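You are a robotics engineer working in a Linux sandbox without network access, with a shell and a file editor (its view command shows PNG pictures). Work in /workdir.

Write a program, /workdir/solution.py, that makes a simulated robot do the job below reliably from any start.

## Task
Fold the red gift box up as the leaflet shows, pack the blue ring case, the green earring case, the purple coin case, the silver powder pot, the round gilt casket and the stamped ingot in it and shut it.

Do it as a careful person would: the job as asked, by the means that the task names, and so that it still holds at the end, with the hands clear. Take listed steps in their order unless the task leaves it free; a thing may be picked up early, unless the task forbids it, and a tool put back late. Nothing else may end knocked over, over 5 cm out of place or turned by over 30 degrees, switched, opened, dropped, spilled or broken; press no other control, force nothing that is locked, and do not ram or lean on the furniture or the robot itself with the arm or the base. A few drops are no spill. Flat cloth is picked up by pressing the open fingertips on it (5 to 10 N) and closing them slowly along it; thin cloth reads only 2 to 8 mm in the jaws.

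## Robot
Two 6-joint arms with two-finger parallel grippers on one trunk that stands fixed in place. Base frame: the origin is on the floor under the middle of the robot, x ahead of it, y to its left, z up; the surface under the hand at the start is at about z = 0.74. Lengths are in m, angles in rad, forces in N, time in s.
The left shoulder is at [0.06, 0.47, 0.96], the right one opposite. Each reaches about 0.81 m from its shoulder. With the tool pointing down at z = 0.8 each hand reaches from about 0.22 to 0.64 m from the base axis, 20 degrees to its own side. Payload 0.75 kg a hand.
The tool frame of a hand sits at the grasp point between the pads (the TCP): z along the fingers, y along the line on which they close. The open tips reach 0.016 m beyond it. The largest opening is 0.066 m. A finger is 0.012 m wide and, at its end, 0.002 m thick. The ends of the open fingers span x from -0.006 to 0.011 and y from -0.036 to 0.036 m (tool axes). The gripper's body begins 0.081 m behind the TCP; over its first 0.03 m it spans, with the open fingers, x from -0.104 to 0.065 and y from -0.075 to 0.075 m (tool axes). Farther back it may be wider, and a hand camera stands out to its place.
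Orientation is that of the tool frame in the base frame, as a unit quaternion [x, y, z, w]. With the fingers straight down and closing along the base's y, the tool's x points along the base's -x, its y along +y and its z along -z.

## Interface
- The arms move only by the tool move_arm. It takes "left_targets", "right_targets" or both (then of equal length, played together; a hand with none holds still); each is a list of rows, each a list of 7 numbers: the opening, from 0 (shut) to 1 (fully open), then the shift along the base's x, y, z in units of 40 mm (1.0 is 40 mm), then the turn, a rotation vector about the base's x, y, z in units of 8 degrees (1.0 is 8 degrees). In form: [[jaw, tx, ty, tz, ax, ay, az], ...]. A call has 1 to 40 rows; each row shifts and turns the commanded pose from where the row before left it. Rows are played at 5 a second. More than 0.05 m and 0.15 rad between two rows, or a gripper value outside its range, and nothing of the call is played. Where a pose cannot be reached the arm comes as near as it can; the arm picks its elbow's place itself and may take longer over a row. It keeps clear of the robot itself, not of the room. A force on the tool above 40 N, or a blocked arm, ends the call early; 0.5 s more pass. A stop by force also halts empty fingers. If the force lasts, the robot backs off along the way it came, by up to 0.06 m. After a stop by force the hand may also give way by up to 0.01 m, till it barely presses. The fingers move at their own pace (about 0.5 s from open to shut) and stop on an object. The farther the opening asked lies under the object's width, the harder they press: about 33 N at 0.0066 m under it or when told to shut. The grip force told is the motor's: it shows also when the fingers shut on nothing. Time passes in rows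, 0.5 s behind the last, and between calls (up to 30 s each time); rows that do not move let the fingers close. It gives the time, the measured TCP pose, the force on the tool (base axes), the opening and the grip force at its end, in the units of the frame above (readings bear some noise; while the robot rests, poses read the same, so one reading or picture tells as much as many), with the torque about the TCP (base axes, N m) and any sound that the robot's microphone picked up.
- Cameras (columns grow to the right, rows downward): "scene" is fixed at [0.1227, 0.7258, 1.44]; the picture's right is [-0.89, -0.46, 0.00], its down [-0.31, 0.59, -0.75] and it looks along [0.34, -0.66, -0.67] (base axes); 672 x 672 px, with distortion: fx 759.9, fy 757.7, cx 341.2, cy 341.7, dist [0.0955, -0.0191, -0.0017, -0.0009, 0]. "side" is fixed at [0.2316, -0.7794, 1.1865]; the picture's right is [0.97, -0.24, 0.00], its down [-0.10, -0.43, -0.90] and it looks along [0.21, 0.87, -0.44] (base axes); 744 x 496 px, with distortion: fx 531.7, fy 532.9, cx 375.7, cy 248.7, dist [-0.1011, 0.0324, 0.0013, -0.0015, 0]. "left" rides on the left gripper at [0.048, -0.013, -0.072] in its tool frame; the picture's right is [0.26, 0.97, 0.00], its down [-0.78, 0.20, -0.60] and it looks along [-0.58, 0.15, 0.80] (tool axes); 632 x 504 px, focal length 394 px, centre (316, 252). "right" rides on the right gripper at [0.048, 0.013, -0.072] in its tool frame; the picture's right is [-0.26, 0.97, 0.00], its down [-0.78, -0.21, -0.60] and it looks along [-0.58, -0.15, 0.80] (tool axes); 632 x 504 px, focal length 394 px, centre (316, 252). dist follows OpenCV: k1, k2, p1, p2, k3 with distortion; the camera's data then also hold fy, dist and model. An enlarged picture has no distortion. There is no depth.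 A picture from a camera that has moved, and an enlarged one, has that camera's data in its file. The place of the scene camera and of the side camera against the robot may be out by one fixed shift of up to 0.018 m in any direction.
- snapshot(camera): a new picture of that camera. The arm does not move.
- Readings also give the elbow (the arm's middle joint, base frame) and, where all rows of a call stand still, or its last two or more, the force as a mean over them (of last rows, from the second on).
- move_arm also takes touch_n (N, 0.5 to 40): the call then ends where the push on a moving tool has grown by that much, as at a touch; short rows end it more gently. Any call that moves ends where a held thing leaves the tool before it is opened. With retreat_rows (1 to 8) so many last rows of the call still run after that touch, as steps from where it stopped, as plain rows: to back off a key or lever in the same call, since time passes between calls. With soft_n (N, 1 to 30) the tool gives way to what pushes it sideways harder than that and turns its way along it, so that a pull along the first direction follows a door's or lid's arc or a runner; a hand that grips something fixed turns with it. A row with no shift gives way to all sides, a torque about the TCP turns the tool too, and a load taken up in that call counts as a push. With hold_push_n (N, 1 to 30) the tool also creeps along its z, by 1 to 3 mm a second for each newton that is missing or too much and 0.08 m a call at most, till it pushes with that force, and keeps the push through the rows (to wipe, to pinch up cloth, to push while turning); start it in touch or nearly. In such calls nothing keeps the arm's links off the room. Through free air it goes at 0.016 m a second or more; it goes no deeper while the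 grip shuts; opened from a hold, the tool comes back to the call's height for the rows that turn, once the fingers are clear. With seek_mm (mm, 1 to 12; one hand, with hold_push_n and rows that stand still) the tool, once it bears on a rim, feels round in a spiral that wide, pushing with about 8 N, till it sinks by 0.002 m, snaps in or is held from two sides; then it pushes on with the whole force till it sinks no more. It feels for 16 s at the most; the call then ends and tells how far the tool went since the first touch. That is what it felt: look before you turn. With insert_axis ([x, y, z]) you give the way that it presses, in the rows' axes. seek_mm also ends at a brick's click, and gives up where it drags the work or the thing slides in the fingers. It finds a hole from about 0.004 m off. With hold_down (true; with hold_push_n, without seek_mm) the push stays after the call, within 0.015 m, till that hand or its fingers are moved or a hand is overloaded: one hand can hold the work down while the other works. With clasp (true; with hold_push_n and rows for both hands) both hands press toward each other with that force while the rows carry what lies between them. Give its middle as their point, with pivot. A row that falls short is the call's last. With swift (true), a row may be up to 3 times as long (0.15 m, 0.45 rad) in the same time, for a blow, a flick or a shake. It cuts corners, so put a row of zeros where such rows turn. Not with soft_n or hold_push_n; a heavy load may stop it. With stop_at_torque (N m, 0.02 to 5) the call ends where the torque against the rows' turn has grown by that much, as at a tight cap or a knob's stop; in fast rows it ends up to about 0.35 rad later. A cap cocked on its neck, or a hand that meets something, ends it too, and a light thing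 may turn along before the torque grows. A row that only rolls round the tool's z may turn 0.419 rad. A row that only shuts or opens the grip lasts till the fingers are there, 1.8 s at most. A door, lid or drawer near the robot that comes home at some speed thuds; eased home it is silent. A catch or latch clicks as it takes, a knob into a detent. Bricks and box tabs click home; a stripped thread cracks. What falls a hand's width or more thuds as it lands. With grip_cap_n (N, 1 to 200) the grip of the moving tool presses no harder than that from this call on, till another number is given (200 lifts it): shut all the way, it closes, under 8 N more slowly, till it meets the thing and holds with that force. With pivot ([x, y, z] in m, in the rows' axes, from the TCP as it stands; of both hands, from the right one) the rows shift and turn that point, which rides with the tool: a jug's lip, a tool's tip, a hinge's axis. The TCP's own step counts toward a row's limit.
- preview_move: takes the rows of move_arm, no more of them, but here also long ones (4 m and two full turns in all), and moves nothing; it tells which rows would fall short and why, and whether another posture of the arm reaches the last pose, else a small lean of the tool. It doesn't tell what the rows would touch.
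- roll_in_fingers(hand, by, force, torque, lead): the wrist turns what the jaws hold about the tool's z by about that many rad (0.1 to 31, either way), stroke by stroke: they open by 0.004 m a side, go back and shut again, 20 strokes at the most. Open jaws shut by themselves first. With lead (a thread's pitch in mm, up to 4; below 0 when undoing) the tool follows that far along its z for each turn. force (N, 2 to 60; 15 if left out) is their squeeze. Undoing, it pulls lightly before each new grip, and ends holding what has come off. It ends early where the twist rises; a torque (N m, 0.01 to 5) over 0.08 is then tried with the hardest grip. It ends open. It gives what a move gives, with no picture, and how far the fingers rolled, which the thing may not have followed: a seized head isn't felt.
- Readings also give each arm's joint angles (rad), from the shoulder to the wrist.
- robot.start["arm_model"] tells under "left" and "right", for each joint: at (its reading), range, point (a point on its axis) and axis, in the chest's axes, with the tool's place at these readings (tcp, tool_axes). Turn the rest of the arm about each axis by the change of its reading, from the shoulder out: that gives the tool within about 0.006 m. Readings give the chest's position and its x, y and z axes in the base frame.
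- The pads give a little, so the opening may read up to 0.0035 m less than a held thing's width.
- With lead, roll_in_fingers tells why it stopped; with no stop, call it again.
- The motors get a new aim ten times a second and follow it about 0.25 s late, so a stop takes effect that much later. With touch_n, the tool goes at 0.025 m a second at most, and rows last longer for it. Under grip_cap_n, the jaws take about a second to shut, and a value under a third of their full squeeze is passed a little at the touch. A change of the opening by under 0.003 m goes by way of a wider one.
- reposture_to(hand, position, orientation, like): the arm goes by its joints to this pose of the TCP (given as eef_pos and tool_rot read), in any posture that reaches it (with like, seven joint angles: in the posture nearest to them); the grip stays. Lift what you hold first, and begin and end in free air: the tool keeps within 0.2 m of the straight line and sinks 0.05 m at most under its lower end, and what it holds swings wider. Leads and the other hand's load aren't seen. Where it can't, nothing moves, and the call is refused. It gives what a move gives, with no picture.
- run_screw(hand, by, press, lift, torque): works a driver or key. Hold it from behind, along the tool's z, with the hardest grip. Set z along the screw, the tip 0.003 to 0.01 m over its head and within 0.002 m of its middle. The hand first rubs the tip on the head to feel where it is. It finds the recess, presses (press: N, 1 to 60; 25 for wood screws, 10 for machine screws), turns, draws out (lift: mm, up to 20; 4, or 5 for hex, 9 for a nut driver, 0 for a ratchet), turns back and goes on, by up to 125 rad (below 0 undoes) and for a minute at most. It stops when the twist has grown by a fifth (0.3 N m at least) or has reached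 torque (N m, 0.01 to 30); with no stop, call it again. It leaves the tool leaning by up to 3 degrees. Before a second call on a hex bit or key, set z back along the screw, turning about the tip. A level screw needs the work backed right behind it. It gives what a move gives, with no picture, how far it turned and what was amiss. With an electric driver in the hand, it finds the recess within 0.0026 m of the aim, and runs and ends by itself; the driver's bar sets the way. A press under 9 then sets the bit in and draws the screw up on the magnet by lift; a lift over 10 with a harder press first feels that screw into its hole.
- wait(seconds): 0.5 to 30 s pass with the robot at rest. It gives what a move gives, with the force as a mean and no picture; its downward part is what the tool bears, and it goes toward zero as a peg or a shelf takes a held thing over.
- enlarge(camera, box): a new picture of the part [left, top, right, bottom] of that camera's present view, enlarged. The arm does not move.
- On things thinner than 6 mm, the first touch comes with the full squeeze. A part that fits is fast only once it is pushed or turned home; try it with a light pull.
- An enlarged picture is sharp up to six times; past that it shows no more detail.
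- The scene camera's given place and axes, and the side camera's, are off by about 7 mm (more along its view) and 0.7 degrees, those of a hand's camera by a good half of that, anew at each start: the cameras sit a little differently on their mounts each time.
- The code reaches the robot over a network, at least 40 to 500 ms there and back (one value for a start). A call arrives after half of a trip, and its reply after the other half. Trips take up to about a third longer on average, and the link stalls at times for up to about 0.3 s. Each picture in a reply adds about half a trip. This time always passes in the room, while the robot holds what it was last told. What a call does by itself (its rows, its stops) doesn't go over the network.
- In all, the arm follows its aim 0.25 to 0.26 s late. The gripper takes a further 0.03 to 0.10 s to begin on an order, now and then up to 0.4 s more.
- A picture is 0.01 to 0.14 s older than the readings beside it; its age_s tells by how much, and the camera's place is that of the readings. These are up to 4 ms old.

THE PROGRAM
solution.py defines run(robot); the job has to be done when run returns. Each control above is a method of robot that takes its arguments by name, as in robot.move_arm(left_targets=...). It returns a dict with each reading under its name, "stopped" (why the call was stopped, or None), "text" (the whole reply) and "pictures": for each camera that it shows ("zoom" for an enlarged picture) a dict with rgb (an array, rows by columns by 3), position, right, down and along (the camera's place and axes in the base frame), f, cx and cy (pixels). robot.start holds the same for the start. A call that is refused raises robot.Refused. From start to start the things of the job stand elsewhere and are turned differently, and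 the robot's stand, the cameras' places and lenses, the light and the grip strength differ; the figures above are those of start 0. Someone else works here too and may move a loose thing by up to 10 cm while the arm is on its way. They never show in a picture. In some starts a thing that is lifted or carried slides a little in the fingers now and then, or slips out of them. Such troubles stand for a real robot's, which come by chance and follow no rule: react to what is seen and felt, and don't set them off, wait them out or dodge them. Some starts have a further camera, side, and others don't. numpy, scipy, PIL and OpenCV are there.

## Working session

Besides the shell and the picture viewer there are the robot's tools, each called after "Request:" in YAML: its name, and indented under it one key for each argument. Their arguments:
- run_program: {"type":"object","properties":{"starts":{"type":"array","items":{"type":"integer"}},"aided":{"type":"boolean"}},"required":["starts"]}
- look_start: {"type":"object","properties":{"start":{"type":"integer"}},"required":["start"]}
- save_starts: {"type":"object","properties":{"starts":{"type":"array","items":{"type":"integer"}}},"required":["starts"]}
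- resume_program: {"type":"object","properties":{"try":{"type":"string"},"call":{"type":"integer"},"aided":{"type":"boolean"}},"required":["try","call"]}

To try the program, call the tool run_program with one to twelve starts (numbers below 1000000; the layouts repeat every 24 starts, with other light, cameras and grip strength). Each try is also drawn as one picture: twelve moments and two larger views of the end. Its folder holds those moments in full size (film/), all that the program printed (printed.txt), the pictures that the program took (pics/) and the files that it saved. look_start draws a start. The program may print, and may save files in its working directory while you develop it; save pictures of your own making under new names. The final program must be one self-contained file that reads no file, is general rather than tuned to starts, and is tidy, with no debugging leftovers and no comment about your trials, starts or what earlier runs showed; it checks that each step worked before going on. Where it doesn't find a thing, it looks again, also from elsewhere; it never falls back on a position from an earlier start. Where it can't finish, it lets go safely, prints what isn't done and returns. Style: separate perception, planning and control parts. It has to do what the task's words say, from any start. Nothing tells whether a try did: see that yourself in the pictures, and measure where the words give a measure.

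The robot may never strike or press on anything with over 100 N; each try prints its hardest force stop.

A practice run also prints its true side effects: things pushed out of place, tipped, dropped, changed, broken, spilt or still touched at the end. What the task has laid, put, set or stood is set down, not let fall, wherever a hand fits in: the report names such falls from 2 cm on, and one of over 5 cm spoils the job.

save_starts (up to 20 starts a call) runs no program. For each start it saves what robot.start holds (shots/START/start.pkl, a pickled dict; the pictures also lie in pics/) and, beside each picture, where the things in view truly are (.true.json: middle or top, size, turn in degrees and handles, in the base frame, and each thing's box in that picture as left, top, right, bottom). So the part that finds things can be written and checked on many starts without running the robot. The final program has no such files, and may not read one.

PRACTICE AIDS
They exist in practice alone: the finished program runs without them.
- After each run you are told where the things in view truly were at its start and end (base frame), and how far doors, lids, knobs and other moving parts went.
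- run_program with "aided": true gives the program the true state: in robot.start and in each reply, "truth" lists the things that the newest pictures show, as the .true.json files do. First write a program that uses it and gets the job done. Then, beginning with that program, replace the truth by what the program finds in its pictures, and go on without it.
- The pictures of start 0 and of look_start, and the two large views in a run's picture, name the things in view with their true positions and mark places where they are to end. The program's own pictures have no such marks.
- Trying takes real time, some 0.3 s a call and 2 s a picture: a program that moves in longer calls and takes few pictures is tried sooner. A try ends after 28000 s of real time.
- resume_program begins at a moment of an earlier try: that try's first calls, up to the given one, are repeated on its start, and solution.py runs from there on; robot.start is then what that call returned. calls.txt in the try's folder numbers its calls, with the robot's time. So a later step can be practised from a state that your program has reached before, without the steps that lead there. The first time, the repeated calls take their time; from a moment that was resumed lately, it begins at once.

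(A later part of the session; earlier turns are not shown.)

Request:
run_program:
  starts: [25,27,28,30,31,33,34,36,37,17,21,22]
  aided: true

```text
start 25: the program ran to its end; ended at 1450 s after 624 calls; force stops 0; side effects: none; picture: runs/027_start25/film.png
truly, at the start (base frame, m): red gift box middle [0.475, 0.004, 0.741], turned -6.0 degrees; blue ring case middle [0.583, 0.388, 0.75], turned -68.0 degrees; red gift box inside top [0.475, 0.006, 0.743], turned -6.0 degrees; green earring case middle [0.32, 0.223, 0.749], turned 86.0 degrees; purple coin case middle [0.568, -0.333, 0.748], turned 163.0 degrees; silver powder pot middle [0.431, 0.338, 0.75], turned -172.0 degrees; round gilt casket middle [0.379, -0.24, 0.75], turned 47.0 degrees; stamped ingot middle [0.368, -0.331, 0.748], turned 59.0 degrees; red gift box left lid wing middle [0.384, 0.197, 0.741], turned to 0.0 degrees (shut 90.0, open 0.0); red gift box left back ear middle [0.365, 0.108, 0.741], turned to 0.0 degrees (shut 90.0, open 0.0); red gift box lid middle [0.493, 0.184, 0.741], turned to -0.0 degrees (shut 90.0, open 0.0); red gift box left front ear middle [0.346, -0.078, 0.741], turned to -0.0 degrees (shut 90.0, open 0.0); red gift box back wall middle [0.484, 0.097, 0.741], turned to -0.0 degrees (shut 90.0, open 0.0); red gift box lid flap middle [0.501, 0.266, 0.741], turned to 0.0 degrees (shut 90.0, open 0.0); red gift box left side middle [0.355, 0.016, 0.741], turned to 0.0 degrees (shut 90.0, open 0.0); red gift box inner wall middle [0.46, -0.141, 0.741], turned to -0.0 degrees (shut 90.0, open 0.0)
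truly, at the end (base frame, m): red gift box middle [0.407, -0.016, 0.741], turned -1.0 degrees; blue ring case middle [0.458, 0.012, 0.753], turned -180.0 degrees; red gift box inside top [0.407, -0.014, 0.743], turned -1.0 degrees; green earring case middle [0.409, 0.018, 0.752], turned 89.0 degrees; purple coin case middle [0.456, -0.036, 0.751], turned -90.0 degrees; silver powder pot middle [0.356, 0.011, 0.753], turned 112.0 degrees; round gilt casket middle [0.355, -0.038, 0.753], turned 122.0 degrees; stamped ingot middle [0.408, -0.032, 0.751], turned 89.0 degrees; red gift box wall top middle [0.406, -0.082, 0.789], turned to 82.7 degrees (shut 90.0, open 0.0); red gift box left front ear middle [0.338, -0.08, 0.765], turned to 89.6 degrees (shut 90.0, open 0.0); red gift box front wall middle [0.406, -0.085, 0.765], turned to 89.4 degrees (shut 90.0, open 0.0); wooden cloth tray middle [0.455, -0.605, 0.75], turned 0.0 degrees; red gift box inner wall middle [0.406, -0.078, 0.766], turned to 96.4 degrees (shut 90.0, open 0.0); red gift box lid flap middle [0.406, -0.073, 0.77], turned to 87.1 degrees (shut 90.0, open 0.0); red gift box left back ear middle [0.338, 0.051, 0.765], turned to 89.5 degrees (shut 90.0, open 0.0); red gift box back wall middle [0.408, 0.055, 0.765], turned to 87.3 degrees (shut 90.0, open 0.0)
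truly, parts that move: red gift box left lid wing turns from 90 (shut) to 0 (open) degrees: 0 at the start, 0 to 161 on the way, 92.4 at the end; red gift box left back ear turns from 90 (shut) to 0 (open) degrees: 0 at the start, -27.9 to 156.4 on the way, 89.5 at the end; red gift box lid turns from 90 (shut) to 0 (open) degrees: -0 at the start, -0.3 to 92.5 on the way, 92.5 at the end; red gift box left front ear turns from 90 (shut) to 0 (open) degrees: -0 at the start, -27.9 to 157.2 on the way, 89.6 at the end; red gift box back wall turns from 90 (shut) to 0 (open) degrees: -0 at the start, -2.2 to 90.5 on the way, 87.3 at the end; red gift box lid flap turns from 90 (shut) to 0 (open) degrees: 0 at the start, 0 to 112.9 on the way, 87.1 at the end; red gift box left side turns from 90 (shut) to 0 (open) degrees: 0 at the start, 0 to 146.6 on the way, 89.1 at the end; red gift box inner wall turns from 90 (shut) to 0 (open) degrees: -0 at the start, -0 to 110.4 on the way, 96.4 at the end
The box is folded, packed and shut.

start 27: the program ran to its end; ended at 1343 s after 642 calls; force stops 0; side effects: none; picture: runs/027_start27/film.png
truly, at the start (base frame, m): red gift box middle [0.447, -0.121, 0.741], turned -11.0 degrees; blue ring case middle [0.544, 0.217, 0.75], turned 103.0 degrees; red gift box inside top [0.447, -0.119, 0.743], turned -11.0 degrees; green earring case middle [0.403, 0.402, 0.749], turned 153.0 degrees; purple coin case middle [0.437, -0.362, 0.748], turned 47.0 degrees; silver powder pot middle [0.365, 0.329, 0.75], turned 140.0 degrees; round gilt casket middle [0.416, -0.472, 0.75], turned 180.0 degrees; stamped ingot middle [0.536, -0.367, 0.748], turned -124.0 degrees; red gift box inner wall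 middle [0.42, -0.264, 0.741], turned to -0.0 degrees (shut 90.0, open 0.0); red gift box wall top middle [0.425, -0.238, 0.741], turned to -0.0 degrees (shut 90.0, open 0.0); red gift box front wall middle [0.43, -0.212, 0.741], turned to -0.0 degrees (shut 90.0, open 0.0); red gift box left lid wing middle [0.373, 0.079, 0.741], turned to 0.0 degrees (shut 90.0, open 0.0); red gift box right front ear middle [0.547, -0.236, 0.741], turned to -0.0 degrees (shut 90.0, open 0.0); red gift box left back ear middle [0.346, -0.008, 0.741], turned to 0.0 degrees (shut 90.0, open 0.0); red gift box left front ear middle [0.312, -0.192, 0.741], turned to -0.0 degrees (shut 90.0, open 0.0); red gift box lid middle [0.48, 0.056, 0.741], turned to -0.0 degrees (shut 90.0, open 0.0)
truly, at the end (base frame, m): red gift box middle [0.414, -0.022, 0.741], turned 0.0 degrees; blue ring case middle [0.463, 0.002, 0.753], turned -90.0 degrees; red gift box inside top [0.414, -0.02, 0.743], turned 0.0 degrees; green earring case middle [0.417, 0.013, 0.752], turned 94.0 degrees; purple coin case middle [0.463, -0.043, 0.751], turned 89.0 degrees; silver powder pot middle [0.364, 0.004, 0.753], turned 64.0 degrees; round gilt casket middle [0.364, -0.048, 0.753], turned -90.0 degrees; stamped ingot middle [0.412, -0.042, 0.751], turned -90.0 degrees; red gift box wall top middle [0.414, -0.088, 0.789], turned to 83.0 degrees (shut 90.0, open 0.0); red gift box left front ear middle [0.347, -0.088, 0.765], turned to 89.6 degrees (shut 90.0, open 0.0); red gift box front wall middle [0.414, -0.091, 0.765], turned to 89.4 degrees (shut 90.0, open 0.0); red gift box inner wall middle [0.414, -0.084, 0.766], turned to 96.1 degrees (shut 90.0, open 0.0); red gift box lid flap middle [0.414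, -0.08, 0.771], turned to 87.4 degrees (shut 90.0, open 0.0); red gift box right front ear middle [0.482, -0.088, 0.765], turned to 89.6 degrees (shut 90.0, open 0.0); red gift box left back ear middle [0.344, 0.044, 0.765], turned to 89.4 degrees (shut 90.0, open 0.0); red gift box back wall middle [0.414, 0.048, 0.765], turned to 87.3 degrees (shut 90.0, open 0.0)
truly, parts that move: red gift box inner wall turns from 90 (shut) to 0 (open) degrees: -0 at the start, -0.5 to 110 on the way, 96.1 at the end; red gift box wall top turns from 90 (shut) to 0 (open) degrees: -0 at the start, -0.1 to 109.3 on the way, 83 at the end; red gift box front wall turns from 90 (shut) to 0 (open) degrees: -0 at the start, -2.5 to 90.6 on the way, 89.4 at the end; red gift box left lid wing turns from 90 (shut) to 0 (open) degrees: 0 at the start, 0 to 160.3 on the way, 93.5 at the end; red gift box right front ear turns from 90 (shut) to 0 (open) degrees: -0 at the start, -35.9 to 154.1 on the way, 89.6 at the end; red gift box left back ear turns from 90 (shut) to 0 (open) degrees: 0 at the start, -28 to 156.7 on the way, 89.4 at the end; red gift box left front ear turns from 90 (shut) to 0 (open) degrees: -0 at the start, -28 to 156.8 on the way, 89.6 at the end; red gift box lid turns from 90 (shut) to 0 (open) degrees: -0 at the start, -0.2 to 92.1 on the way, 92.1 at the end
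The box is folded, packed and shut.

start 28: the program ran to its end; ended at 1512 s after 646 calls; force stops 1, the hardest at 41 N; side effects: none; picture: runs/027_start28/film.png
truly, at the start (base frame, m): red gift box middle [0.447, -0.114, 0.741], turned 13.0 degrees; blue ring case middle [0.497, 0.233, 0.75], turned -35.0 degrees; red gift box inside top [0.446, -0.113, 0.743], turned 13.0 degrees; green earring case middle [0.581, 0.237, 0.749], turned -33.0 degrees; purple coin case middle [0.474, -0.474, 0.748], turned 153.0 degrees; silver powder pot middle [0.379, 0.29, 0.75], turned -54.0 degrees; round gilt casket middle [0.482, -0.402, 0.75], turned -148.0 degrees; stamped ingot middle [0.305, -0.223, 0.748], turned 89.0 degrees; red gift box left front ear middle [0.351, -0.234, 0.741], turned to -0.0 degrees (shut 90.0, open 0.0); red gift box inner wall middle [0.48, -0.257, 0.741], turned to -0.0 degrees (shut 90.0, open 0.0); red gift box wall top middle [0.474, -0.231, 0.741], turned to -0.0 degrees (shut 90.0, open 0.0); red gift box front wall middle [0.468, -0.205, 0.741], turned to -0.0 degrees (shut 90.0, open 0.0); red gift box left side middle [0.33, -0.141, 0.741], turned to 0.0 degrees (shut 90.0, open 0.0); red gift box lid flap middle [0.388, 0.142, 0.741], turned to 0.0 degrees (shut 90.0, open 0.0); red gift box left lid wing middle [0.299, 0.039, 0.741], turned to 0.0 degrees (shut 90.0, open 0.0); red gift box lid middle [0.406, 0.061, 0.741], turned to -0.0 degrees (shut 90.0, open 0.0)
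truly, at the end (base frame, m): red gift box middle [0.414, -0.003, 0.741], turned 1.0 degrees; blue ring case middle [0.465, 0.022, 0.753], turned -90.0 degrees; red gift box inside top [0.414, -0.002, 0.743], turned 1.0 degrees; green earring case middle [0.416, 0.029, 0.752], turned -88.0 degrees; purple coin case middle [0.463, -0.026, 0.751], turned -89.0 degrees; silver powder pot middle [0.362, 0.026, 0.753], turned -98.0 degrees; round gilt casket middle [0.362, -0.03, 0.753], turned -73.0 degrees; stamped ingot middle [0.414, -0.027, 0.751], turned 91.0 degrees; red gift box wall top middle [0.415, -0.069, 0.788], turned to 91.3 degrees (shut 90.0, open 0.0); red gift box left front ear middle [0.347, -0.07, 0.765], turned to 89.6 degrees (shut 90.0, open 0.0); red gift box front wall middle [0.415, -0.073, 0.765], turned to 89.4 degrees (shut 90.0, open 0.0); red gift box left back ear middle [0.343, 0.062, 0.765], turned to 89.4 degrees (shut 90.0, open 0.0); red gift box inner wall middle [0.415, -0.066, 0.765], turned to 87.9 degrees (shut 90.0, open 0.0); red gift box lid flap middle [0.414, -0.061, 0.768], turned to 86.6 degrees (shut 90.0, open 0.0); red gift box back wall middle [0.413, 0.067, 0.765], turned to 87.3 degrees (shut 90.0, open 0.0); red gift box right front ear middle [0.482, -0.069, 0.765], turned to 89.6 degrees (shut 90.0, open 0.0)
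truly, parts that move: red gift box left front ear turns from 90 (shut) to 0 (open) degrees: -0 at the start, -29.7 to 157.2 on the way, 89.6 at the end; red gift box inner wall turns from 90 (shut) to 0 (open) degrees: -0 at the start, -0 to 109.2 on the way, 87.9 at the end; red gift box wall top turns from 90 (shut) to 0 (open) degrees: -0 at the start, -0.1 to 108.9 on the way, 91.3 at the end; red gift box front wall turns from 90 (shut) to 0 (open) degrees: -0 at the start, -1 to 90.7 on the way, 89.4 at the end; red gift box left side turns from 90 (shut) to 0 (open) degrees: 0 at the start, 0 to 147.4 on the way, 89.4 at the end; red gift box lid flap turns from 90 (shut) to 0 (open) degrees: 0 at the start, 0 to 115.3 on the way, 86.6 at the end; red gift box left lid wing turns from 90 (shut) to 0 (open) degrees: 0 at the start, 0 to 156.4 on the way, 89.7 at the end; red gift box lid turns from 90 (shut) to 0 (open) degrees: -0 at the start, -0.3 to 93 on the way, 93 at the end
The box is folded, packed and shut.

start 30: the program ran to its end; ended at 1409 s after 672 calls; force stops 1, the hardest at 40 N; side effects: none; picture: runs/027_start30/film.png
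truly, at the start (base frame, m): red gift box middle [0.455, -0.005, 0.741], turned 2.0 degrees; blue ring case middle [0.34, 0.334, 0.75], turned -166.0 degrees; red gift box inside top [0.455, -0.003, 0.743], turned 2.0 degrees; green earring case middle [0.563, 0.363, 0.749], turned -60.0 degrees; purple coin case middle [0.408, -0.257, 0.748], turned 154.0 degrees; silver powder pot middle [0.446, 0.339, 0.75], turned -56.0 degrees; round gilt casket middle [0.56, -0.212, 0.75], turned -21.0 degrees; stamped ingot middle [0.506, -0.301, 0.748], turned 147.0 degrees; red gift box left lid wing middle [0.338, 0.174, 0.741], turned to 0.0 degrees (shut 90.0, open 0.0); red gift box lid middle [0.447, 0.175, 0.741], turned to -0.0 degrees (shut 90.0, open 0.0); red gift box lid flap middle [0.444, 0.258, 0.741], turned to 0.0 degrees (shut 90.0, open 0.0); red gift box left back ear middle [0.331, 0.082, 0.741], turned to 0.0 degrees (shut 90.0, open 0.0); red gift box back wall middle [0.451, 0.088, 0.741], turned to -0.0 degrees (shut 90.0, open 0.0); red gift box left front ear middle [0.339, -0.104, 0.741], turned to -0.0 degrees (shut 90.0, open 0.0); red gift box right lid wing middle [0.557, 0.183, 0.741], turned to 0.0 degrees (shut 90.0, open 0.0); red gift box left side middle [0.335, -0.01, 0.741], turned to 0.0 degrees (shut 90.0, open 0.0)
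truly, at the end (base frame, m): red gift box middle [0.41, -0.012, 0.741], turned 0.0 degrees; blue ring case middle [0.46, 0.016, 0.753], turned 90.0 degrees; red gift box inside top [0.41, -0.01, 0.743], turned 0.0 degrees; green earring case middle [0.41, 0.026, 0.752], turned -90.0 degrees; purple coin case middle [0.46, -0.033, 0.751], turned -179.0 degrees; silver powder pot middle [0.359, 0.016, 0.753], turned -132.0 degrees; round gilt casket middle [0.361, -0.033, 0.753], turned 128.0 degrees; stamped ingot middle [0.408, -0.031, 0.751], turned -89.0 degrees; red gift box wall top middle [0.41, -0.078, 0.789], turned to 83.0 degrees (shut 90.0, open 0.0); red gift box left front ear middle [0.342, -0.077, 0.765], turned to 89.6 degrees (shut 90.0, open 0.0); red gift box front wall middle [0.41, -0.081, 0.765], turned to 89.4 degrees (shut 90.0, open 0.0); wooden cloth tray middle [0.455, -0.605, 0.75], turned 0.0 degrees; red gift box inner wall middle [0.41, -0.074, 0.766], turned to 96.0 degrees (shut 90.0, open 0.0); red gift box lid flap middle [0.41, -0.069, 0.77], turned to 87.2 degrees (shut 90.0, open 0.0); red gift box left back ear middle [0.34, 0.054, 0.765], turned to 89.5 degrees (shut 90.0, open 0.0); red gift box back wall middle [0.41, 0.059, 0.765], turned to 87.3 degrees (shut 90.0, open 0.0)
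truly, parts that move: red gift box left lid wing turns from 90 (shut) to 0 (open) degrees: 0 at the start, 0 to 159.9 on the way, 91.5 at the end; red gift box lid turns from 90 (shut) to 0 (open) degrees: -0 at the start, -0.6 to 92.4 on the way, 92.4 at the end; red gift box lid flap turns from 90 (shut) to 0 (open) degrees: 0 at the start, 0 to 113.5 on the way, 87.2 at the end; red gift box left back ear turns from 90 (shut) to 0 (open) degrees: 0 at the start, -28.7 to 156.1 on the way, 89.5 at the end; red gift box back wall turns from 90 (shut) to 0 (open) degrees: -0 at the start, -1.7 to 90.5 on the way, 87.3 at the end; red gift box left front ear turns from 90 (shut) to 0 (open) degrees: -0 at the start, -28.4 to 156.8 on the way, 89.6 at the end; red gift box right lid wing turns from 90 (shut) to 0 (open) degrees: 0 at the start, 0 to 169.3 on the way, 96.6 at the end; red gift box left side turns from 90 (shut) to 0 (open) degrees: 0 at the start, 0 to 148.7 on the way, 89.1 at the end
The box is folded, packed and shut.

start 31: the program ran to its end; ended at 1692 s after 718 calls; force stops 0; side effects: silver powder pot was let fall 5 cm into its place; picture: runs/027_start31/film.png
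truly, at the start (base frame, m): red gift box middle [0.461, -0.071, 0.741], turned 20.0 degrees; blue ring case middle [0.376, 0.277, 0.75], turned 25.0 degrees; red gift box inside top [0.461, -0.07, 0.743], turned 20.0 degrees; green earring case middle [0.388, 0.411, 0.749], turned 104.0 degrees; purple coin case middle [0.389, -0.418, 0.748], turned 140.0 degrees; silver powder pot middle [0.541, 0.375, 0.75], turned 177.0 degrees; round gilt casket middle [0.318, -0.286, 0.75], turned -151.0 degrees; stamped ingot middle [0.638, -0.411, 0.748], turned -142.0 degrees; red gift box left lid wing middle [0.296, 0.064, 0.741], turned to 0.0 degrees (shut 90.0, open 0.0); red gift box lid middle [0.4, 0.098, 0.741], turned to -0.0 degrees (shut 90.0, open 0.0); red gift box lid flap middle [0.372, 0.176, 0.741], turned to 0.0 degrees (shut 90.0, open 0.0); red gift box left front ear middle [0.38, -0.201, 0.741], turned to -0.0 degrees (shut 90.0, open 0.0); red gift box back wall middle [0.43, 0.016, 0.741], turned to -0.0 degrees (shut 90.0, open 0.0); red gift box left back ear middle [0.317, -0.025, 0.741], turned to 0.0 degrees (shut 90.0, open 0.0); red gift box left side middle [0.348, -0.112, 0.741], turned to 0.0 degrees (shut 90.0, open 0.0); red gift box right lid wing middle [0.503, 0.138, 0.741], turned to 0.0 degrees (shut 90.0, open 0.0)
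truly, at the end (base frame, m): red gift box middle [0.409, -0.022, 0.741], turned -1.0 degrees; blue ring case middle [0.46, 0.005, 0.753], turned -1.0 degrees; red gift box inside top [0.409, -0.02, 0.743], turned -1.0 degrees; green earring case middle [0.411, 0.014, 0.752], turned 90.0 degrees; purple coin case middle [0.456, -0.044, 0.751], turned -179.0 degrees; silver powder pot middle [0.358, 0.003, 0.753], turned 30.0 degrees; round gilt casket middle [0.361, -0.045, 0.753], turned 29.0 degrees; stamped ingot middle [0.409, -0.045, 0.751], turned -91.0 degrees; red gift box wall top middle [0.409, -0.088, 0.789], turned to 85.6 degrees (shut 90.0, open 0.0); red gift box left front ear middle [0.341, -0.087, 0.765], turned to 89.6 degrees (shut 90.0, open 0.0); red gift box front wall middle [0.409, -0.091, 0.765], turned to 89.4 degrees (shut 90.0, open 0.0); red gift box inner wall middle [0.409, -0.084, 0.766], turned to 93.5 degrees (shut 90.0, open 0.0); red gift box lid flap middle [0.409, -0.08, 0.77], turned to 87.0 degrees (shut 90.0, open 0.0); red gift box right front ear middle [0.476, -0.089, 0.765], turned to 89.6 degrees (shut 90.0, open 0.0); red gift box left back ear middle [0.34, 0.045, 0.765], turned to 89.4 degrees (shut 90.0, open 0.0); red gift box back wall middle [0.41, 0.048, 0.765], turned to 87.3 degrees (shut 90.0, open 0.0)
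truly, parts that move: red gift box left lid wing turns from 90 (shut) to 0 (open) degrees: 0 at the start, 0 to 156.8 on the way, 90.2 at the end; red gift box lid turns from 90 (shut) to 0 (open) degrees: -0 at the start, -0.4 to 92.6 on the way, 92.6 at the end; red gift box lid flap turns from 90 (shut) to 0 (open) degrees: 0 at the start, 0 to 128.9 on the way, 87 at the end; red gift box left front ear turns from 90 (shut) to 0 (open) degrees: -0 at the start, -27.9 to 156.3 on the way, 89.6 at the end; red gift box back wall turns from 90 (shut) to 0 (open) degrees: -0 at the start, -1 to 90.5 on the way, 87.3 at the end; red gift box left back ear turns from 90 (shut) to 0 (open) degrees: 0 at the start, -28.1 to 156 on the way, 89.4 at the end; red gift box left side turns from 90 (shut) to 0 (open) degrees: 0 at the start, 0 to 148.6 on the way, 89.2 at the end; red gift box right lid wing turns from 90 (shut) to 0 (open) degrees: 0 at the start, 0 to 170.2 on the way, 97.4 at the end
TROUBLE the silver powder pot cannot be brought into the box
The box is folded, packed and shut.

start 33: the program ran to its end; ended at 1940 s after 821 calls; force stops 0; side effects: none; picture: runs/027_start33/film.png
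truly, at the start (base frame, m): red gift box middle [0.419, -0.042, 0.741], turned 7.0 degrees; blue ring case middle [0.664, 0.365, 0.75], turned -158.0 degrees; red gift box inside top [0.419, -0.04, 0.743], turned 7.0 degrees; green earring case middle [0.483, 0.416, 0.749], turned 84.0 degrees; purple coin case middle [0.399, -0.418, 0.748], turned 163.0 degrees; silver powder pot middle [0.416, 0.374, 0.75], turned -161.0 degrees; round gilt casket middle [0.571, -0.289, 0.75], turned -100.0 degrees; stamped ingot middle [0.46, -0.252, 0.748], turned 50.0 degrees; red gift box left lid wing middle [0.289, 0.127, 0.741], turned to 0.0 degrees (shut 90.0, open 0.0); red gift box lid middle [0.398, 0.137, 0.741], turned to -0.0 degrees (shut 90.0, open 0.0); red gift box lid flap middle [0.389, 0.22, 0.741], turned to 0.0 degrees (shut 90.0, open 0.0); red gift box left front ear middle [0.311, -0.15, 0.741], turned to -0.0 degrees (shut 90.0, open 0.0); red gift box left back ear middle [0.289, 0.036, 0.741], turned to 0.0 degrees (shut 90.0, open 0.0); red gift box back wall middle [0.408, 0.05, 0.741], turned to -0.0 degrees (shut 90.0, open 0.0); red gift box left side middle [0.3, -0.056, 0.741], turned to 0.0 degrees (shut 90.0, open 0.0); red gift box front wall middle [0.43, -0.134, 0.741], turned to -0.0 degrees (shut 90.0, open 0.0)
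truly, at the end (base frame, m): red gift box middle [0.419, -0.052, 0.741], turned 2.0 degrees; blue ring case middle [0.664, 0.365, 0.75], turned -158.0 degrees; red gift box inside top [0.419, -0.051, 0.743], turned 2.0 degrees; green earring case middle [0.483, 0.416, 0.749], turned 84.0 degrees; purple coin case middle [0.399, -0.418, 0.748], turned 163.0 degrees; silver powder pot middle [0.403, 0.455, 0.75], turned -146.0 degrees; round gilt casket middle [0.571, -0.289, 0.75], turned -100.0 degrees; stamped ingot middle [0.462, -0.338, 0.748], turned 30.0 degrees; red gift box lid flap middle [0.411, 0.211, 0.742], turned to 0.0 degrees (shut 90.0, open 0.0); red gift box inner wall middle [0.421, -0.14, 0.802], turned to 74.2 degrees (shut 90.0, open 0.0); red gift box wall top middle [0.422, -0.153, 0.781], turned to 2.2 degrees (shut 90.0, open 0.0); red gift box left front ear middle [0.352, -0.121, 0.767], turned to 89.1 degrees (shut 90.0, open 0.0); red gift box front wall middle [0.421, -0.136, 0.76], turned to 51.9 degrees (shut 90.0, open 0.0); red gift box left lid wing middle [0.303, 0.127, 0.742], turned to 0.1 degrees (shut 90.0, open 0.0); red gift box lid middle [0.413, 0.128, 0.742], turned to -0.5 degrees (shut 90.0, open 0.0); red gift box right front ear middle [0.49, -0.117, 0.768], turned to 88.1 degrees (shut 90.0, open 0.0)
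truly, parts that move: red gift box left lid wing turns from 90 (shut) to 0 (open) degrees: 0 at the start, 0 to 0.2 on the way, 0.1 at the end; red gift box lid turns from 90 (shut) to 0 (open) degrees: -0 at the start, -0.7 to 2 on the way, -0.5 at the end; red gift box lid flap turns from 90 (shut) to 0 (open) degrees: 0 at the start, 0 to 0.2 on the way, 0 at the end; red gift box left front ear turns from 90 (shut) to 0 (open) degrees: -0 at the start, -62.4 to 157.2 on the way, 89.1 at the end; red gift box left back ear turns from 90 (shut) to 0 (open) degrees: 0 at the start, -62.4 to 156.6 on the way, 86.5 at the end; red gift box back wall turns from 90 (shut) to 0 (open) degrees: -0 at the start, -2 to 3.3 on the way, 0.4 at the end; red gift box left side turns from 90 (shut) to 0 (open) degrees: 0 at the start, 0 to 156 on the way, 85.7 at the end; red gift box front wall turns from 90 (shut) to 0 (open) degrees: -0 at the start, -2.3 to 90.7 on the way, 51.9 at the end
TROUBLE the tabs of the inner wall do not take
TROUBLE the tabs of the inner wall do not take
Stopped: the tabs of the inner wall do not take. Not done: fold the front wall and lock its tabs; fold the lid's wings and flap; pack the blue ring case; pack the green earring case; pack the purple coin case; pack the silver powder pot; pack the round gilt casket; pack the stamped ingot; shut the lid

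start 34: the program ran to its end; ended at 1351 s after 643 calls; force stops 0; side effects: none; picture: runs/027_start34/film.png
truly, at the start (base frame, m): red gift box middle [0.43, -0.106, 0.741], turned -8.0 degrees; blue ring case middle [0.502, 0.432, 0.75], turned 41.0 degrees; red gift box inside top [0.43, -0.104, 0.743], turned -8.0 degrees; green earring case middle [0.588, 0.188, 0.749], turned 24.0 degrees; purple coin case middle [0.424, -0.429, 0.748], turned 115.0 degrees; silver powder pot middle [0.426, 0.251, 0.75], turned -160.0 degrees; round gilt casket middle [0.608, -0.275, 0.75], turned -162.0 degrees; stamped ingot middle [0.428, -0.324, 0.748], turned -6.0 degrees; red gift box wall top middle [0.412, -0.224, 0.741], turned to -0.0 degrees (shut 90.0, open 0.0); red gift box inner wall middle [0.408, -0.25, 0.741], turned to -0.0 degrees (shut 90.0, open 0.0); red gift box left front ear middle [0.297, -0.182, 0.741], turned to -0.0 degrees (shut 90.0, open 0.0); red gift box front wall middle [0.416, -0.198, 0.741], turned to -0.0 degrees (shut 90.0, open 0.0); red gift box left side middle [0.311, -0.088, 0.741], turned to 0.0 degrees (shut 90.0, open 0.0); red gift box right front ear middle [0.534, -0.217, 0.741], turned to -0.0 degrees (shut 90.0, open 0.0); red gift box left lid wing middle [0.348, 0.091, 0.741], turned to 0.0 degrees (shut 90.0, open 0.0); red gift box left back ear middle [0.324, 0.003, 0.741], turned to 0.0 degrees (shut 90.0, open 0.0)
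truly, at the end (base frame, m): red gift box middle [0.395, -0.024, 0.741], turned 0.0 degrees; blue ring case middle [0.446, 0.006, 0.753], turned -1.0 degrees; red gift box inside top [0.395, -0.022, 0.743], turned 0.0 degrees; green earring case middle [0.397, 0.011, 0.752], turned 89.0 degrees; purple coin case middle [0.446, -0.048, 0.751], turned 180.0 degrees; silver powder pot middle [0.345, 0.005, 0.753], turned 154.0 degrees; round gilt casket middle [0.346, -0.051, 0.753], turned 46.0 degrees; stamped ingot middle [0.393, -0.046, 0.751], turned 90.0 degrees; red gift box wall top middle [0.395, -0.09, 0.789], turned to 83.4 degrees (shut 90.0, open 0.0); red gift box left front ear middle [0.327, -0.089, 0.765], turned to 89.6 degrees (shut 90.0, open 0.0); red gift box front wall middle [0.395, -0.093, 0.765], turned to 89.4 degrees (shut 90.0, open 0.0); red gift box inner wall middle [0.395, -0.086, 0.766], turned to 95.7 degrees (shut 90.0, open 0.0); red gift box lid flap middle [0.395, -0.081, 0.77], turned to 87.2 degrees (shut 90.0, open 0.0); red gift box right front ear middle [0.462, -0.09, 0.765], turned to 89.6 degrees (shut 90.0, open 0.0); red gift box left back ear middle [0.326, 0.043, 0.765], turned to 89.5 degrees (shut 90.0, open 0.0); red gift box back wall middle [0.396, 0.047, 0.765], turned to 87.3 degrees (shut 90.0, open 0.0)
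truly, parts that move: red gift box wall top turns from 90 (shut) to 0 (open) degrees: -0 at the start, -0.3 to 112.1 on the way, 83.4 at the end; red gift box inner wall turns from 90 (shut) to 0 (open) degrees: -0 at the start, -0 to 110.1 on the way, 95.7 at the end; red gift box left front ear turns from 90 (shut) to 0 (open) degrees: -0 at the start, -27.7 to 156.8 on the way, 89.6 at the end; red gift box front wall turns from 90 (shut) to 0 (open) degrees: -0 at the start, -1.5 to 90.7 on the way, 89.4 at the end; red gift box left side turns from 90 (shut) to 0 (open) degrees: 0 at the start, 0 to 148.3 on the way, 89.1 at the end; red gift box right front ear turns from 90 (shut) to 0 (open) degrees: -0 at the start, -36.4 to 155.3 on the way, 89.6 at the end; red gift box left lid wing turns from 90 (shut) to 0 (open) degrees: 0 at the start, 0 to 158.7 on the way, 90.7 at the end; red gift box left back ear turns from 90 (shut) to 0 (open) degrees: 0 at the start, -27.8 to 156.6 on the way, 89.5 at the end
The box is folded, packed and shut.

start 36: the program ran to its end; ended at 1387 s after 670 calls; force stops 0; side effects: none; picture: runs/027_start36/film.png
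truly, at the start (base frame, m): red gift box middle [0.473, -0.032, 0.741], turned 22.0 degrees; blue ring case middle [0.464, 0.315, 0.75], turned 149.0 degrees; red gift box inside top [0.472, -0.03, 0.743], turned 22.0 degrees; green earring case middle [0.541, 0.275, 0.749], turned 126.0 degrees; purple coin case middle [0.419, -0.428, 0.748], turned 32.0 degrees; silver powder pot middle [0.645, 0.268, 0.75], turned -148.0 degrees; round gilt casket middle [0.344, -0.389, 0.75], turned 149.0 degrees; stamped ingot middle [0.548, -0.419, 0.748], turned 26.0 degrees; red gift box left front ear middle [0.397, -0.165, 0.741], turned to -0.0 degrees (shut 90.0, open 0.0); red gift box left side middle [0.361, -0.077, 0.741], turned to 0.0 degrees (shut 90.0, open 0.0); red gift box wall top middle [0.517, -0.143, 0.741], turned to -0.0 degrees (shut 90.0, open 0.0); red gift box front wall middle [0.507, -0.118, 0.741], turned to -0.0 degrees (shut 90.0, open 0.0); red gift box inner wall middle [0.527, -0.168, 0.741], turned to -0.0 degrees (shut 90.0, open 0.0); red gift box left back ear middle [0.327, 0.009, 0.741], turned to 0.0 degrees (shut 90.0, open 0.0); red gift box back wall middle [0.438, 0.054, 0.741], turned to -0.0 degrees (shut 90.0, open 0.0); red gift box right front ear middle [0.62, -0.076, 0.741], turned to -0.0 degrees (shut 90.0, open 0.0)
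truly, at the end (base frame, m): red gift box middle [0.417, -0.01, 0.741], turned 0.0 degrees; blue ring case middle [0.466, 0.016, 0.753], turned 88.0 degrees; red gift box inside top [0.417, -0.009, 0.743], turned 0.0 degrees; green earring case middle [0.422, 0.022, 0.752], turned 87.0 degrees; purple coin case middle [0.466, -0.032, 0.751], turned 89.0 degrees; silver powder pot middle [0.365, 0.015, 0.753], turned 136.0 degrees; round gilt casket middle [0.369, -0.033, 0.753], turned -136.0 degrees; stamped ingot middle [0.418, -0.034, 0.751], turned 89.0 degrees; red gift box wall top middle [0.416, -0.076, 0.789], turned to 85.8 degrees (shut 90.0, open 0.0); red gift box left front ear middle [0.349, -0.076, 0.765], turned to 89.6 degrees (shut 90.0, open 0.0); red gift box front wall middle [0.416, -0.08, 0.765], turned to 89.4 degrees (shut 90.0, open 0.0); red gift box inner wall middle [0.416, -0.073, 0.766], turned to 93.3 degrees (shut 90.0, open 0.0); red gift box lid flap middle [0.416, -0.068, 0.769], turned to 86.8 degrees (shut 90.0, open 0.0); red gift box left back ear middle [0.347, 0.056, 0.765], turned to 89.5 degrees (shut 90.0, open 0.0); red gift box back wall middle [0.417, 0.06, 0.765], turned to 87.4 degrees (shut 90.0, open 0.0); red gift box right front ear middle [0.484, -0.077, 0.765], turned to 89.6 degrees (shut 90.0, open 0.0)
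truly, parts that move: red gift box left front ear turns from 90 (shut) to 0 (open) degrees: -0 at the start, -27.8 to 156.4 on the way, 89.6 at the end; red gift box left side turns from 90 (shut) to 0 (open) degrees: 0 at the start, 0 to 148.5 on the way, 89.2 at the end; red gift box wall top turns from 90 (shut) to 0 (open) degrees: -0 at the start, -0.2 to 106.4 on the way, 85.8 at the end; red gift box front wall turns from 90 (shut) to 0 (open) degrees: -0 at the start, -1.2 to 90.7 on the way, 89.4 at the end; red gift box inner wall turns from 90 (shut) to 0 (open) degrees: -0 at the start, -0 to 109.2 on the way, 93.3 at the end; red gift box left back ear turns from 90 (shut) to 0 (open) degrees: 0 at the start, -27.9 to 156.2 on the way, 89.5 at the end; red gift box back wall turns from 90 (shut) to 0 (open) degrees: -0 at the start, -1.2 to 90.5 on the way, 87.4 at the end; red gift box right front ear turns from 90 (shut) to 0 (open) degrees: -0 at the start, -6.2 to 155.8 on the way, 89.6 at the end
The box is folded, packed and shut.

start 37: the program ran to its end; ended at 1398 s after 631 calls; force stops 0; side effects: none; picture: runs/027_start37/film.png
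truly, at the start (base frame, m): red gift box middle [0.467, -0.12, 0.741], turned 14.0 degrees; blue ring case middle [0.341, 0.211, 0.75], turned 32.0 degrees; red gift box inside top [0.467, -0.119, 0.743], turned 14.0 degrees; green earring case middle [0.434, 0.375, 0.749], turned 23.0 degrees; purple coin case middle [0.633, -0.394, 0.748], turned 75.0 degrees; silver powder pot middle [0.606, 0.201, 0.75], turned 117.0 degrees; round gilt casket middle [0.707, -0.326, 0.75], turned 128.0 degrees; stamped ingot middle [0.459, -0.385, 0.748], turned -142.0 degrees; red gift box left lid wing middle [0.317, 0.031, 0.741], turned to 0.0 degrees (shut 90.0, open 0.0); red gift box lid middle [0.424, 0.055, 0.741], turned to -0.0 degrees (shut 90.0, open 0.0); red gift box lid flap middle [0.405, 0.135, 0.741], turned to 0.0 degrees (shut 90.0, open 0.0); red gift box left back ear middle [0.329, -0.059, 0.741], turned to 0.0 degrees (shut 90.0, open 0.0); red gift box back wall middle [0.445, -0.03, 0.741], turned to -0.0 degrees (shut 90.0, open 0.0); blue work t-shirt middle [0.399, -0.909, 0.79]; wooden cloth tray middle [0.455, -0.705, 0.75], turned 0.0 degrees; red gift box right lid wing middle [0.53, 0.083, 0.741], turned to 0.0 degrees (shut 90.0, open 0.0)
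truly, at the end (base frame, m): red gift box middle [0.412, -0.02, 0.741], turned 0.0 degrees; blue ring case middle [0.461, 0.005, 0.753], turned -1.0 degrees; red gift box inside top [0.412, -0.018, 0.743], turned 0.0 degrees; green earring case middle [0.413, 0.016, 0.752], turned -86.0 degrees; purple coin case middle [0.46, -0.046, 0.751], turned 180.0 degrees; silver powder pot middle [0.361, 0.01, 0.753], turned -93.0 degrees; stamped ingot middle [0.41, -0.042, 0.751], turned -91.0 degrees; red gift box wall top middle [0.412, -0.086, 0.789], turned to 89.6 degrees (shut 90.0, open 0.0); red gift box left front ear middle [0.344, -0.085, 0.765], turned to 89.6 degrees (shut 90.0, open 0.0); red gift box front wall middle [0.412, -0.089, 0.765], turned to 89.4 degrees (shut 90.0, open 0.0); red gift box inner wall middle [0.412, -0.082, 0.765], turned to 89.5 degrees (shut 90.0, open 0.0); red gift box lid flap middle [0.412, -0.077, 0.767], turned to 86.0 degrees (shut 90.0, open 0.0); red gift box right front ear middle [0.479, -0.086, 0.765], turned to 89.6 degrees (shut 90.0, open 0.0); red gift box left back ear middle [0.342, 0.047, 0.765], turned to 89.5 degrees (shut 90.0, open 0.0); red gift box back wall middle [0.412, 0.051, 0.765], turned to 87.4 degrees (shut 90.0, open 0.0); red gift box left side middle [0.315, -0.019, 0.765], turned to 89.4 degrees (shut 90.0, open 0.0)
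truly, parts that move: red gift box left lid wing turns from 90 (shut) to 0 (open) degrees: 0 at the start, 0 to 160.6 on the way, 92.1 at the end; red gift box lid turns from 90 (shut) to 0 (open) degrees: -0 at the start, -0.3 to 93.6 on the way, 93.6 at the end; red gift box lid flap turns from 90 (shut) to 0 (open) degrees: 0 at the start, 0 to 116.8 on the way, 86 at the end; red gift box left back ear turns from 90 (shut) to 0 (open) degrees: 0 at the start, -26.6 to 156.1 on the way, 89.5 at the end; red gift box back wall turns from 90 (shut) to 0 (open) degrees: -0 at the start, -0.9 to 90.5 on the way, 87.4 at the end; red gift box right lid wing turns from 90 (shut) to 0 (open) degrees: 0 at the start, 0 to 168.7 on the way, 96.5 at the end; red gift box left front ear turns from 90 (shut) to 0 (open) degrees: -0 at the start, -26.3 to 156.7 on the way, 89.6 at the end; red gift box inner wall turns from 90 (shut) to 0 (open) degrees: -0 at the start, -0 to 109.3 on the way, 89.5 at the end
The box is folded, packed and shut.

start 17: the program ran to its end; ended at 1362 s after 673 calls; force stops 3, the hardest at 40 N; side effects: none; picture: runs/027_start17/film.png
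truly, at the start (base frame, m): red gift box middle [0.425, -0.102, 0.741], turned -8.0 degrees; blue ring case middle [0.431, 0.284, 0.75], turned 10.0 degrees; red gift box inside top [0.425, -0.1, 0.743], turned -8.0 degrees; green earring case middle [0.482, 0.399, 0.749], turned 10.0 degrees; purple coin case middle [0.339, -0.318, 0.748], turned -168.0 degrees; silver powder pot middle [0.527, 0.249, 0.75], turned -57.0 degrees; round gilt casket middle [0.405, -0.377, 0.75], turned 22.0 degrees; stamped ingot middle [0.481, -0.408, 0.748], turned 6.0 degrees; red gift box left lid wing middle [0.343, 0.095, 0.741], turned to 0.0 degrees (shut 90.0, open 0.0); red gift box left back ear middle [0.32, 0.007, 0.741], turned to 0.0 degrees (shut 90.0, open 0.0); red gift box lid middle [0.452, 0.076, 0.741], turned to -0.0 degrees (shut 90.0, open 0.0); red gift box lid flap middle [0.464, 0.158, 0.741], turned to 0.0 degrees (shut 90.0, open 0.0); red gift box inner wall middle [0.404, -0.247, 0.741], turned to -0.0 degrees (shut 90.0, open 0.0); red gift box wall top middle [0.408, -0.22, 0.741], turned to -0.0 degrees (shut 90.0, open 0.0); red gift box front wall middle [0.412, -0.194, 0.741], turned to -0.0 degrees (shut 90.0, open 0.0); red gift box left front ear middle [0.293, -0.178, 0.741], turned to -0.0 degrees (shut 90.0, open 0.0)
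truly, at the end (base frame, m): red gift box middle [0.412, -0.002, 0.741], turned 0.0 degrees; blue ring case middle [0.46, 0.024, 0.753], turned -90.0 degrees; red gift box inside top [0.412, 0.0, 0.743], turned 0.0 degrees; green earring case middle [0.413, 0.033, 0.752], turned -90.0 degrees; purple coin case middle [0.459, -0.023, 0.751], turned -91.0 degrees; silver powder pot middle [0.36, 0.027, 0.753], turned -115.0 degrees; round gilt casket middle [0.364, -0.024, 0.753], turned 102.0 degrees; stamped ingot middle [0.412, -0.021, 0.751], turned 90.0 degrees; red gift box wall top middle [0.411, -0.068, 0.789], turned to 82.5 degrees (shut 90.0, open 0.0); red gift box left front ear middle [0.344, -0.067, 0.765], turned to 89.6 degrees (shut 90.0, open 0.0); red gift box left back ear middle [0.342, 0.064, 0.765], turned to 89.6 degrees (shut 90.0, open 0.0); red gift box front wall middle [0.411, -0.071, 0.765], turned to 89.4 degrees (shut 90.0, open 0.0); red gift box inner wall middle [0.411, -0.064, 0.766], turned to 96.6 degrees (shut 90.0, open 0.0); red gift box back wall middle [0.412, 0.068, 0.765], turned to 87.4 degrees (shut 90.0, open 0.0); red gift box lid flap middle [0.411, -0.06, 0.769], turned to 86.8 degrees (shut 90.0, open 0.0); red gift box right front ear middle [0.479, -0.068, 0.765], turned to 89.6 degrees (shut 90.0, open 0.0)
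truly, parts that move: red gift box left lid wing turns from 90 (shut) to 0 (open) degrees: 0 at the start, 0 to 158.4 on the way, 90.4 at the end; red gift box left back ear turns from 90 (shut) to 0 (open) degrees: 0 at the start, -27.5 to 155.8 on the way, 89.6 at the end; red gift box lid turns from 90 (shut) to 0 (open) degrees: -0 at the start, -0.3 to 92.8 on the way, 92.8 at the end; red gift box lid flap turns from 90 (shut) to 0 (open) degrees: 0 at the start, 0 to 112.9 on the way, 86.8 at the end; red gift box inner wall turns from 90 (shut) to 0 (open) degrees: -0 at the start, -0.6 to 110.7 on the way, 96.6 at the end; red gift box wall top turns from 90 (shut) to 0 (open) degrees: -0 at the start, -0.2 to 106.6 on the way, 82.5 at the end; red gift box front wall turns from 90 (shut) to 0 (open) degrees: -0 at the start, -0.7 to 90.6 on the way, 89.4 at the end; red gift box left front ear turns from 90 (shut) to 0 (open) degrees: -0 at the start, -27.1 to 156.8 on the way, 89.6 at the end
The box is folded, packed and shut.

start 21: the program ran to its end; ended at 1438 s after 653 calls; force stops 0; side effects: none; picture: runs/027_start21/film.png
truly, at the start (base frame, m): red gift box middle [0.431, -0.061, 0.741], turned 13.0 degrees; blue ring case middle [0.557, 0.42, 0.75], turned -50.0 degrees; red gift box inside top [0.43, -0.059, 0.743], turned 13.0 degrees; green earring case middle [0.448, 0.379, 0.749], turned 89.0 degrees; purple coin case middle [0.598, -0.258, 0.748], turned 3.0 degrees; silver powder pot middle [0.364, 0.348, 0.75], turned -38.0 degrees; round gilt casket middle [0.47, -0.443, 0.75], turned 73.0 degrees; stamped ingot middle [0.722, -0.223, 0.748], turned 47.0 degrees; red gift box left lid wing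 middle [0.282, 0.093, 0.741], turned to 0.0 degrees (shut 90.0, open 0.0); red gift box lid middle [0.39, 0.115, 0.741], turned to -0.0 degrees (shut 90.0, open 0.0); red gift box lid flap middle [0.371, 0.196, 0.741], turned to 0.0 degrees (shut 90.0, open 0.0); blue work t-shirt middle [0.399, -0.809, 0.79]; red gift box back wall middle [0.41, 0.03, 0.741], turned to -0.0 degrees (shut 90.0, open 0.0); red gift box left back ear middle [0.293, 0.002, 0.741], turned to 0.0 degrees (shut 90.0, open 0.0); red gift box right lid wing middle [0.496, 0.142, 0.741], turned to 0.0 degrees (shut 90.0, open 0.0); red gift box right back ear middle [0.527, 0.056, 0.741], turned to 0.0 degrees (shut 90.0, open 0.0)
truly, at the end (base frame, m): red gift box middle [0.411, -0.019, 0.741], turned 2.0 degrees; blue ring case middle [0.457, 0.011, 0.753], turned -89.0 degrees; red gift box inside top [0.411, -0.018, 0.743], turned 2.0 degrees; green earring case middle [0.408, 0.014, 0.752], turned 91.0 degrees; purple coin case middle [0.462, -0.041, 0.751], turned 92.0 degrees; silver powder pot middle [0.359, 0.005, 0.753], turned -111.0 degrees; round gilt casket middle [0.363, -0.043, 0.753], turned 165.0 degrees; stamped ingot middle [0.722, -0.223, 0.748], turned 47.0 degrees; red gift box lid flap middle [0.404, 0.235, 0.757], turned to 56.4 degrees (shut 90.0, open 0.0); red gift box left lid wing middle [0.315, 0.161, 0.759], turned to 94.2 degrees (shut 90.0, open 0.0); red gift box lid middle [0.406, 0.161, 0.741], turned to -0.0 degrees (shut 90.0, open 0.0); red gift box right lid wing middle [0.496, 0.166, 0.759], turned to 96.9 degrees (shut 90.0, open 0.0); red gift box wall top middle [0.413, -0.085, 0.789], turned to 81.2 degrees (shut 90.0, open 0.0); red gift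 box left front ear middle [0.346, -0.087, 0.765], turned to 89.6 degrees (shut 90.0, open 0.0); red gift box front wall middle [0.413, -0.089, 0.765], turned to 89.4 degrees (shut 90.0, open 0.0); wooden cloth tray middle [0.455, -0.605, 0.75], turned 0.0 degrees
truly, parts that move: red gift box left lid wing turns from 90 (shut) to 0 (open) degrees: 0 at the start, 0 to 161.3 on the way, 94.2 at the end; red gift box lid turns from 90 (shut) to 0 (open) degrees: -0 at the start, -0.3 to 0.2 on the way, -0 at the end; red gift box lid flap turns from 90 (shut) to 0 (open) degrees: 0 at the start, 0 to 104.7 on the way, 56.4 at the end; red gift box back wall turns from 90 (shut) to 0 (open) degrees: -0 at the start, -0.6 to 1.4 on the way, 0 at the end; red gift box left back ear turns from 90 (shut) to 0 (open) degrees: 0 at the start, -33.1 to 156.7 on the way, 87.3 at the end; red gift box right lid wing turns from 90 (shut) to 0 (open) degrees: 0 at the start, 0 to 169.3 on the way, 96.9 at the end; red gift box right back ear turns from 90 (shut) to 0 (open) degrees: 0 at the start, -42.7 to 154.1 on the way, 87.1 at the end; red gift box left front ear turns from 90 (shut) to 0 (open) degrees: -0 at the start, -33.1 to 156.7 on the way, 89.6 at the end
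TROUBLE the stamped ingot cannot be got hold of
TROUBLE the stamped ingot cannot be got hold of
Stopped: the stamped ingot cannot be got hold of. Not done: pack the stamped ingot; shut the lid

start 22: the program ran to its end; ended at 1336 s after 663 calls; force stops 1, the hardest at 40 N; side effects: none; picture: runs/027_start22/film.png
truly, at the start (base frame, m): red gift box middle [0.485, 0.01, 0.741], turned -6.0 degrees; blue ring case middle [0.434, 0.335, 0.75], turned 71.0 degrees; red gift box inside top [0.485, 0.011, 0.743], turned -6.0 degrees; green earring case middle [0.543, 0.362, 0.749], turned 65.0 degrees; purple coin case middle [0.647, -0.347, 0.748], turned 69.0 degrees; silver powder pot middle [0.593, 0.436, 0.75], turned -65.0 degrees; round gilt casket middle [0.442, -0.201, 0.75], turned 111.0 degrees; stamped ingot middle [0.531, -0.297, 0.748], turned 152.0 degrees; red gift box left front ear middle [0.355, -0.072, 0.741], turned to -0.0 degrees (shut 90.0, open 0.0); red gift box left side middle [0.366, 0.023, 0.741], turned to 0.0 degrees (shut 90.0, open 0.0); red gift box wall top middle [0.472, -0.109, 0.741], turned to -0.0 degrees (shut 90.0, open 0.0); red gift box inner wall middle [0.469, -0.136, 0.741], turned to -0.0 degrees (shut 90.0, open 0.0); red gift box front wall middle [0.475, -0.083, 0.741], turned to -0.0 degrees (shut 90.0, open 0.0); red gift box left lid wing middle [0.396, 0.204, 0.741], turned to 0.0 degrees (shut 90.0, open 0.0); red gift box left back ear middle [0.376, 0.114, 0.741], turned to 0.0 degrees (shut 90.0, open 0.0); red gift box lid middle [0.505, 0.189, 0.741], turned to -0.0 degrees (shut 90.0, open 0.0)
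truly, at the end (base frame, m): red gift box middle [0.411, -0.009, 0.741], turned 0.0 degrees; blue ring case middle [0.46, 0.014, 0.753], turned -1.0 degrees; red gift box inside top [0.411, -0.008, 0.743], turned 0.0 degrees; green earring case middle [0.413, 0.022, 0.752], turned -89.0 degrees; purple coin case middle [0.459, -0.03, 0.751], turned 180.0 degrees; silver powder pot middle [0.36, 0.017, 0.753], turned -156.0 degrees; round gilt casket middle [0.361, -0.034, 0.753], turned -174.0 degrees; stamped ingot middle [0.409, -0.03, 0.751], turned -90.0 degrees; wooden cloth tray middle [0.505, -0.555, 0.75], turned 0.0 degrees; red gift box wall top middle [0.41, -0.075, 0.789], turned to 83.5 degrees (shut 90.0, open 0.0); red gift box left front ear middle [0.343, -0.075, 0.766], turned to 89.6 degrees (shut 90.0, open 0.0); red gift box front wall middle [0.41, -0.079, 0.765], turned to 89.4 degrees (shut 90.0, open 0.0); red gift box left back ear middle [0.341, 0.057, 0.765], turned to 89.4 degrees (shut 90.0, open 0.0); red gift box lid flap middle [0.411, -0.067, 0.775], turned to 88.8 degrees (shut 90.0, open 0.0); red gift box inner wall middle [0.411, -0.072, 0.766], turned to 95.5 degrees (shut 90.0, open 0.0); red gift box back wall middle [0.412, 0.061, 0.765], turned to 87.1 degrees (shut 90.0, open 0.0)
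truly, parts that move: red gift box left front ear turns from 90 (shut) to 0 (open) degrees: -0 at the start, -30.4 to 156.7 on the way, 89.6 at the end; red gift box left side turns from 90 (shut) to 0 (open) degrees: 0 at the start, 0 to 149.4 on the way, 88.9 at the end; red gift box wall top turns from 90 (shut) to 0 (open) degrees: -0 at the start, -0.3 to 107.8 on the way, 83.5 at the end; red gift box inner wall turns from 90 (shut) to 0 (open) degrees: -0 at the start, -0 to 108.3 on the way, 95.5 at the end; red gift box front wall turns from 90 (shut) to 0 (open) degrees: -0 at the start, -2.7 to 90.6 on the way, 89.4 at the end; red gift box left lid wing turns from 90 (shut) to 0 (open) degrees: 0 at the start, 0 to 161.5 on the way, 92.1 at the end; red gift box left back ear turns from 90 (shut) to 0 (open) degrees: 0 at the start, -30.8 to 156.6 on the way, 89.4 at the end; red gift box lid turns from 90 (shut) to 0 (open) degrees: -0 at the start, -0.3 to 90.3 on the way, 90.3 at the end
The box is folded, packed and shut.
```

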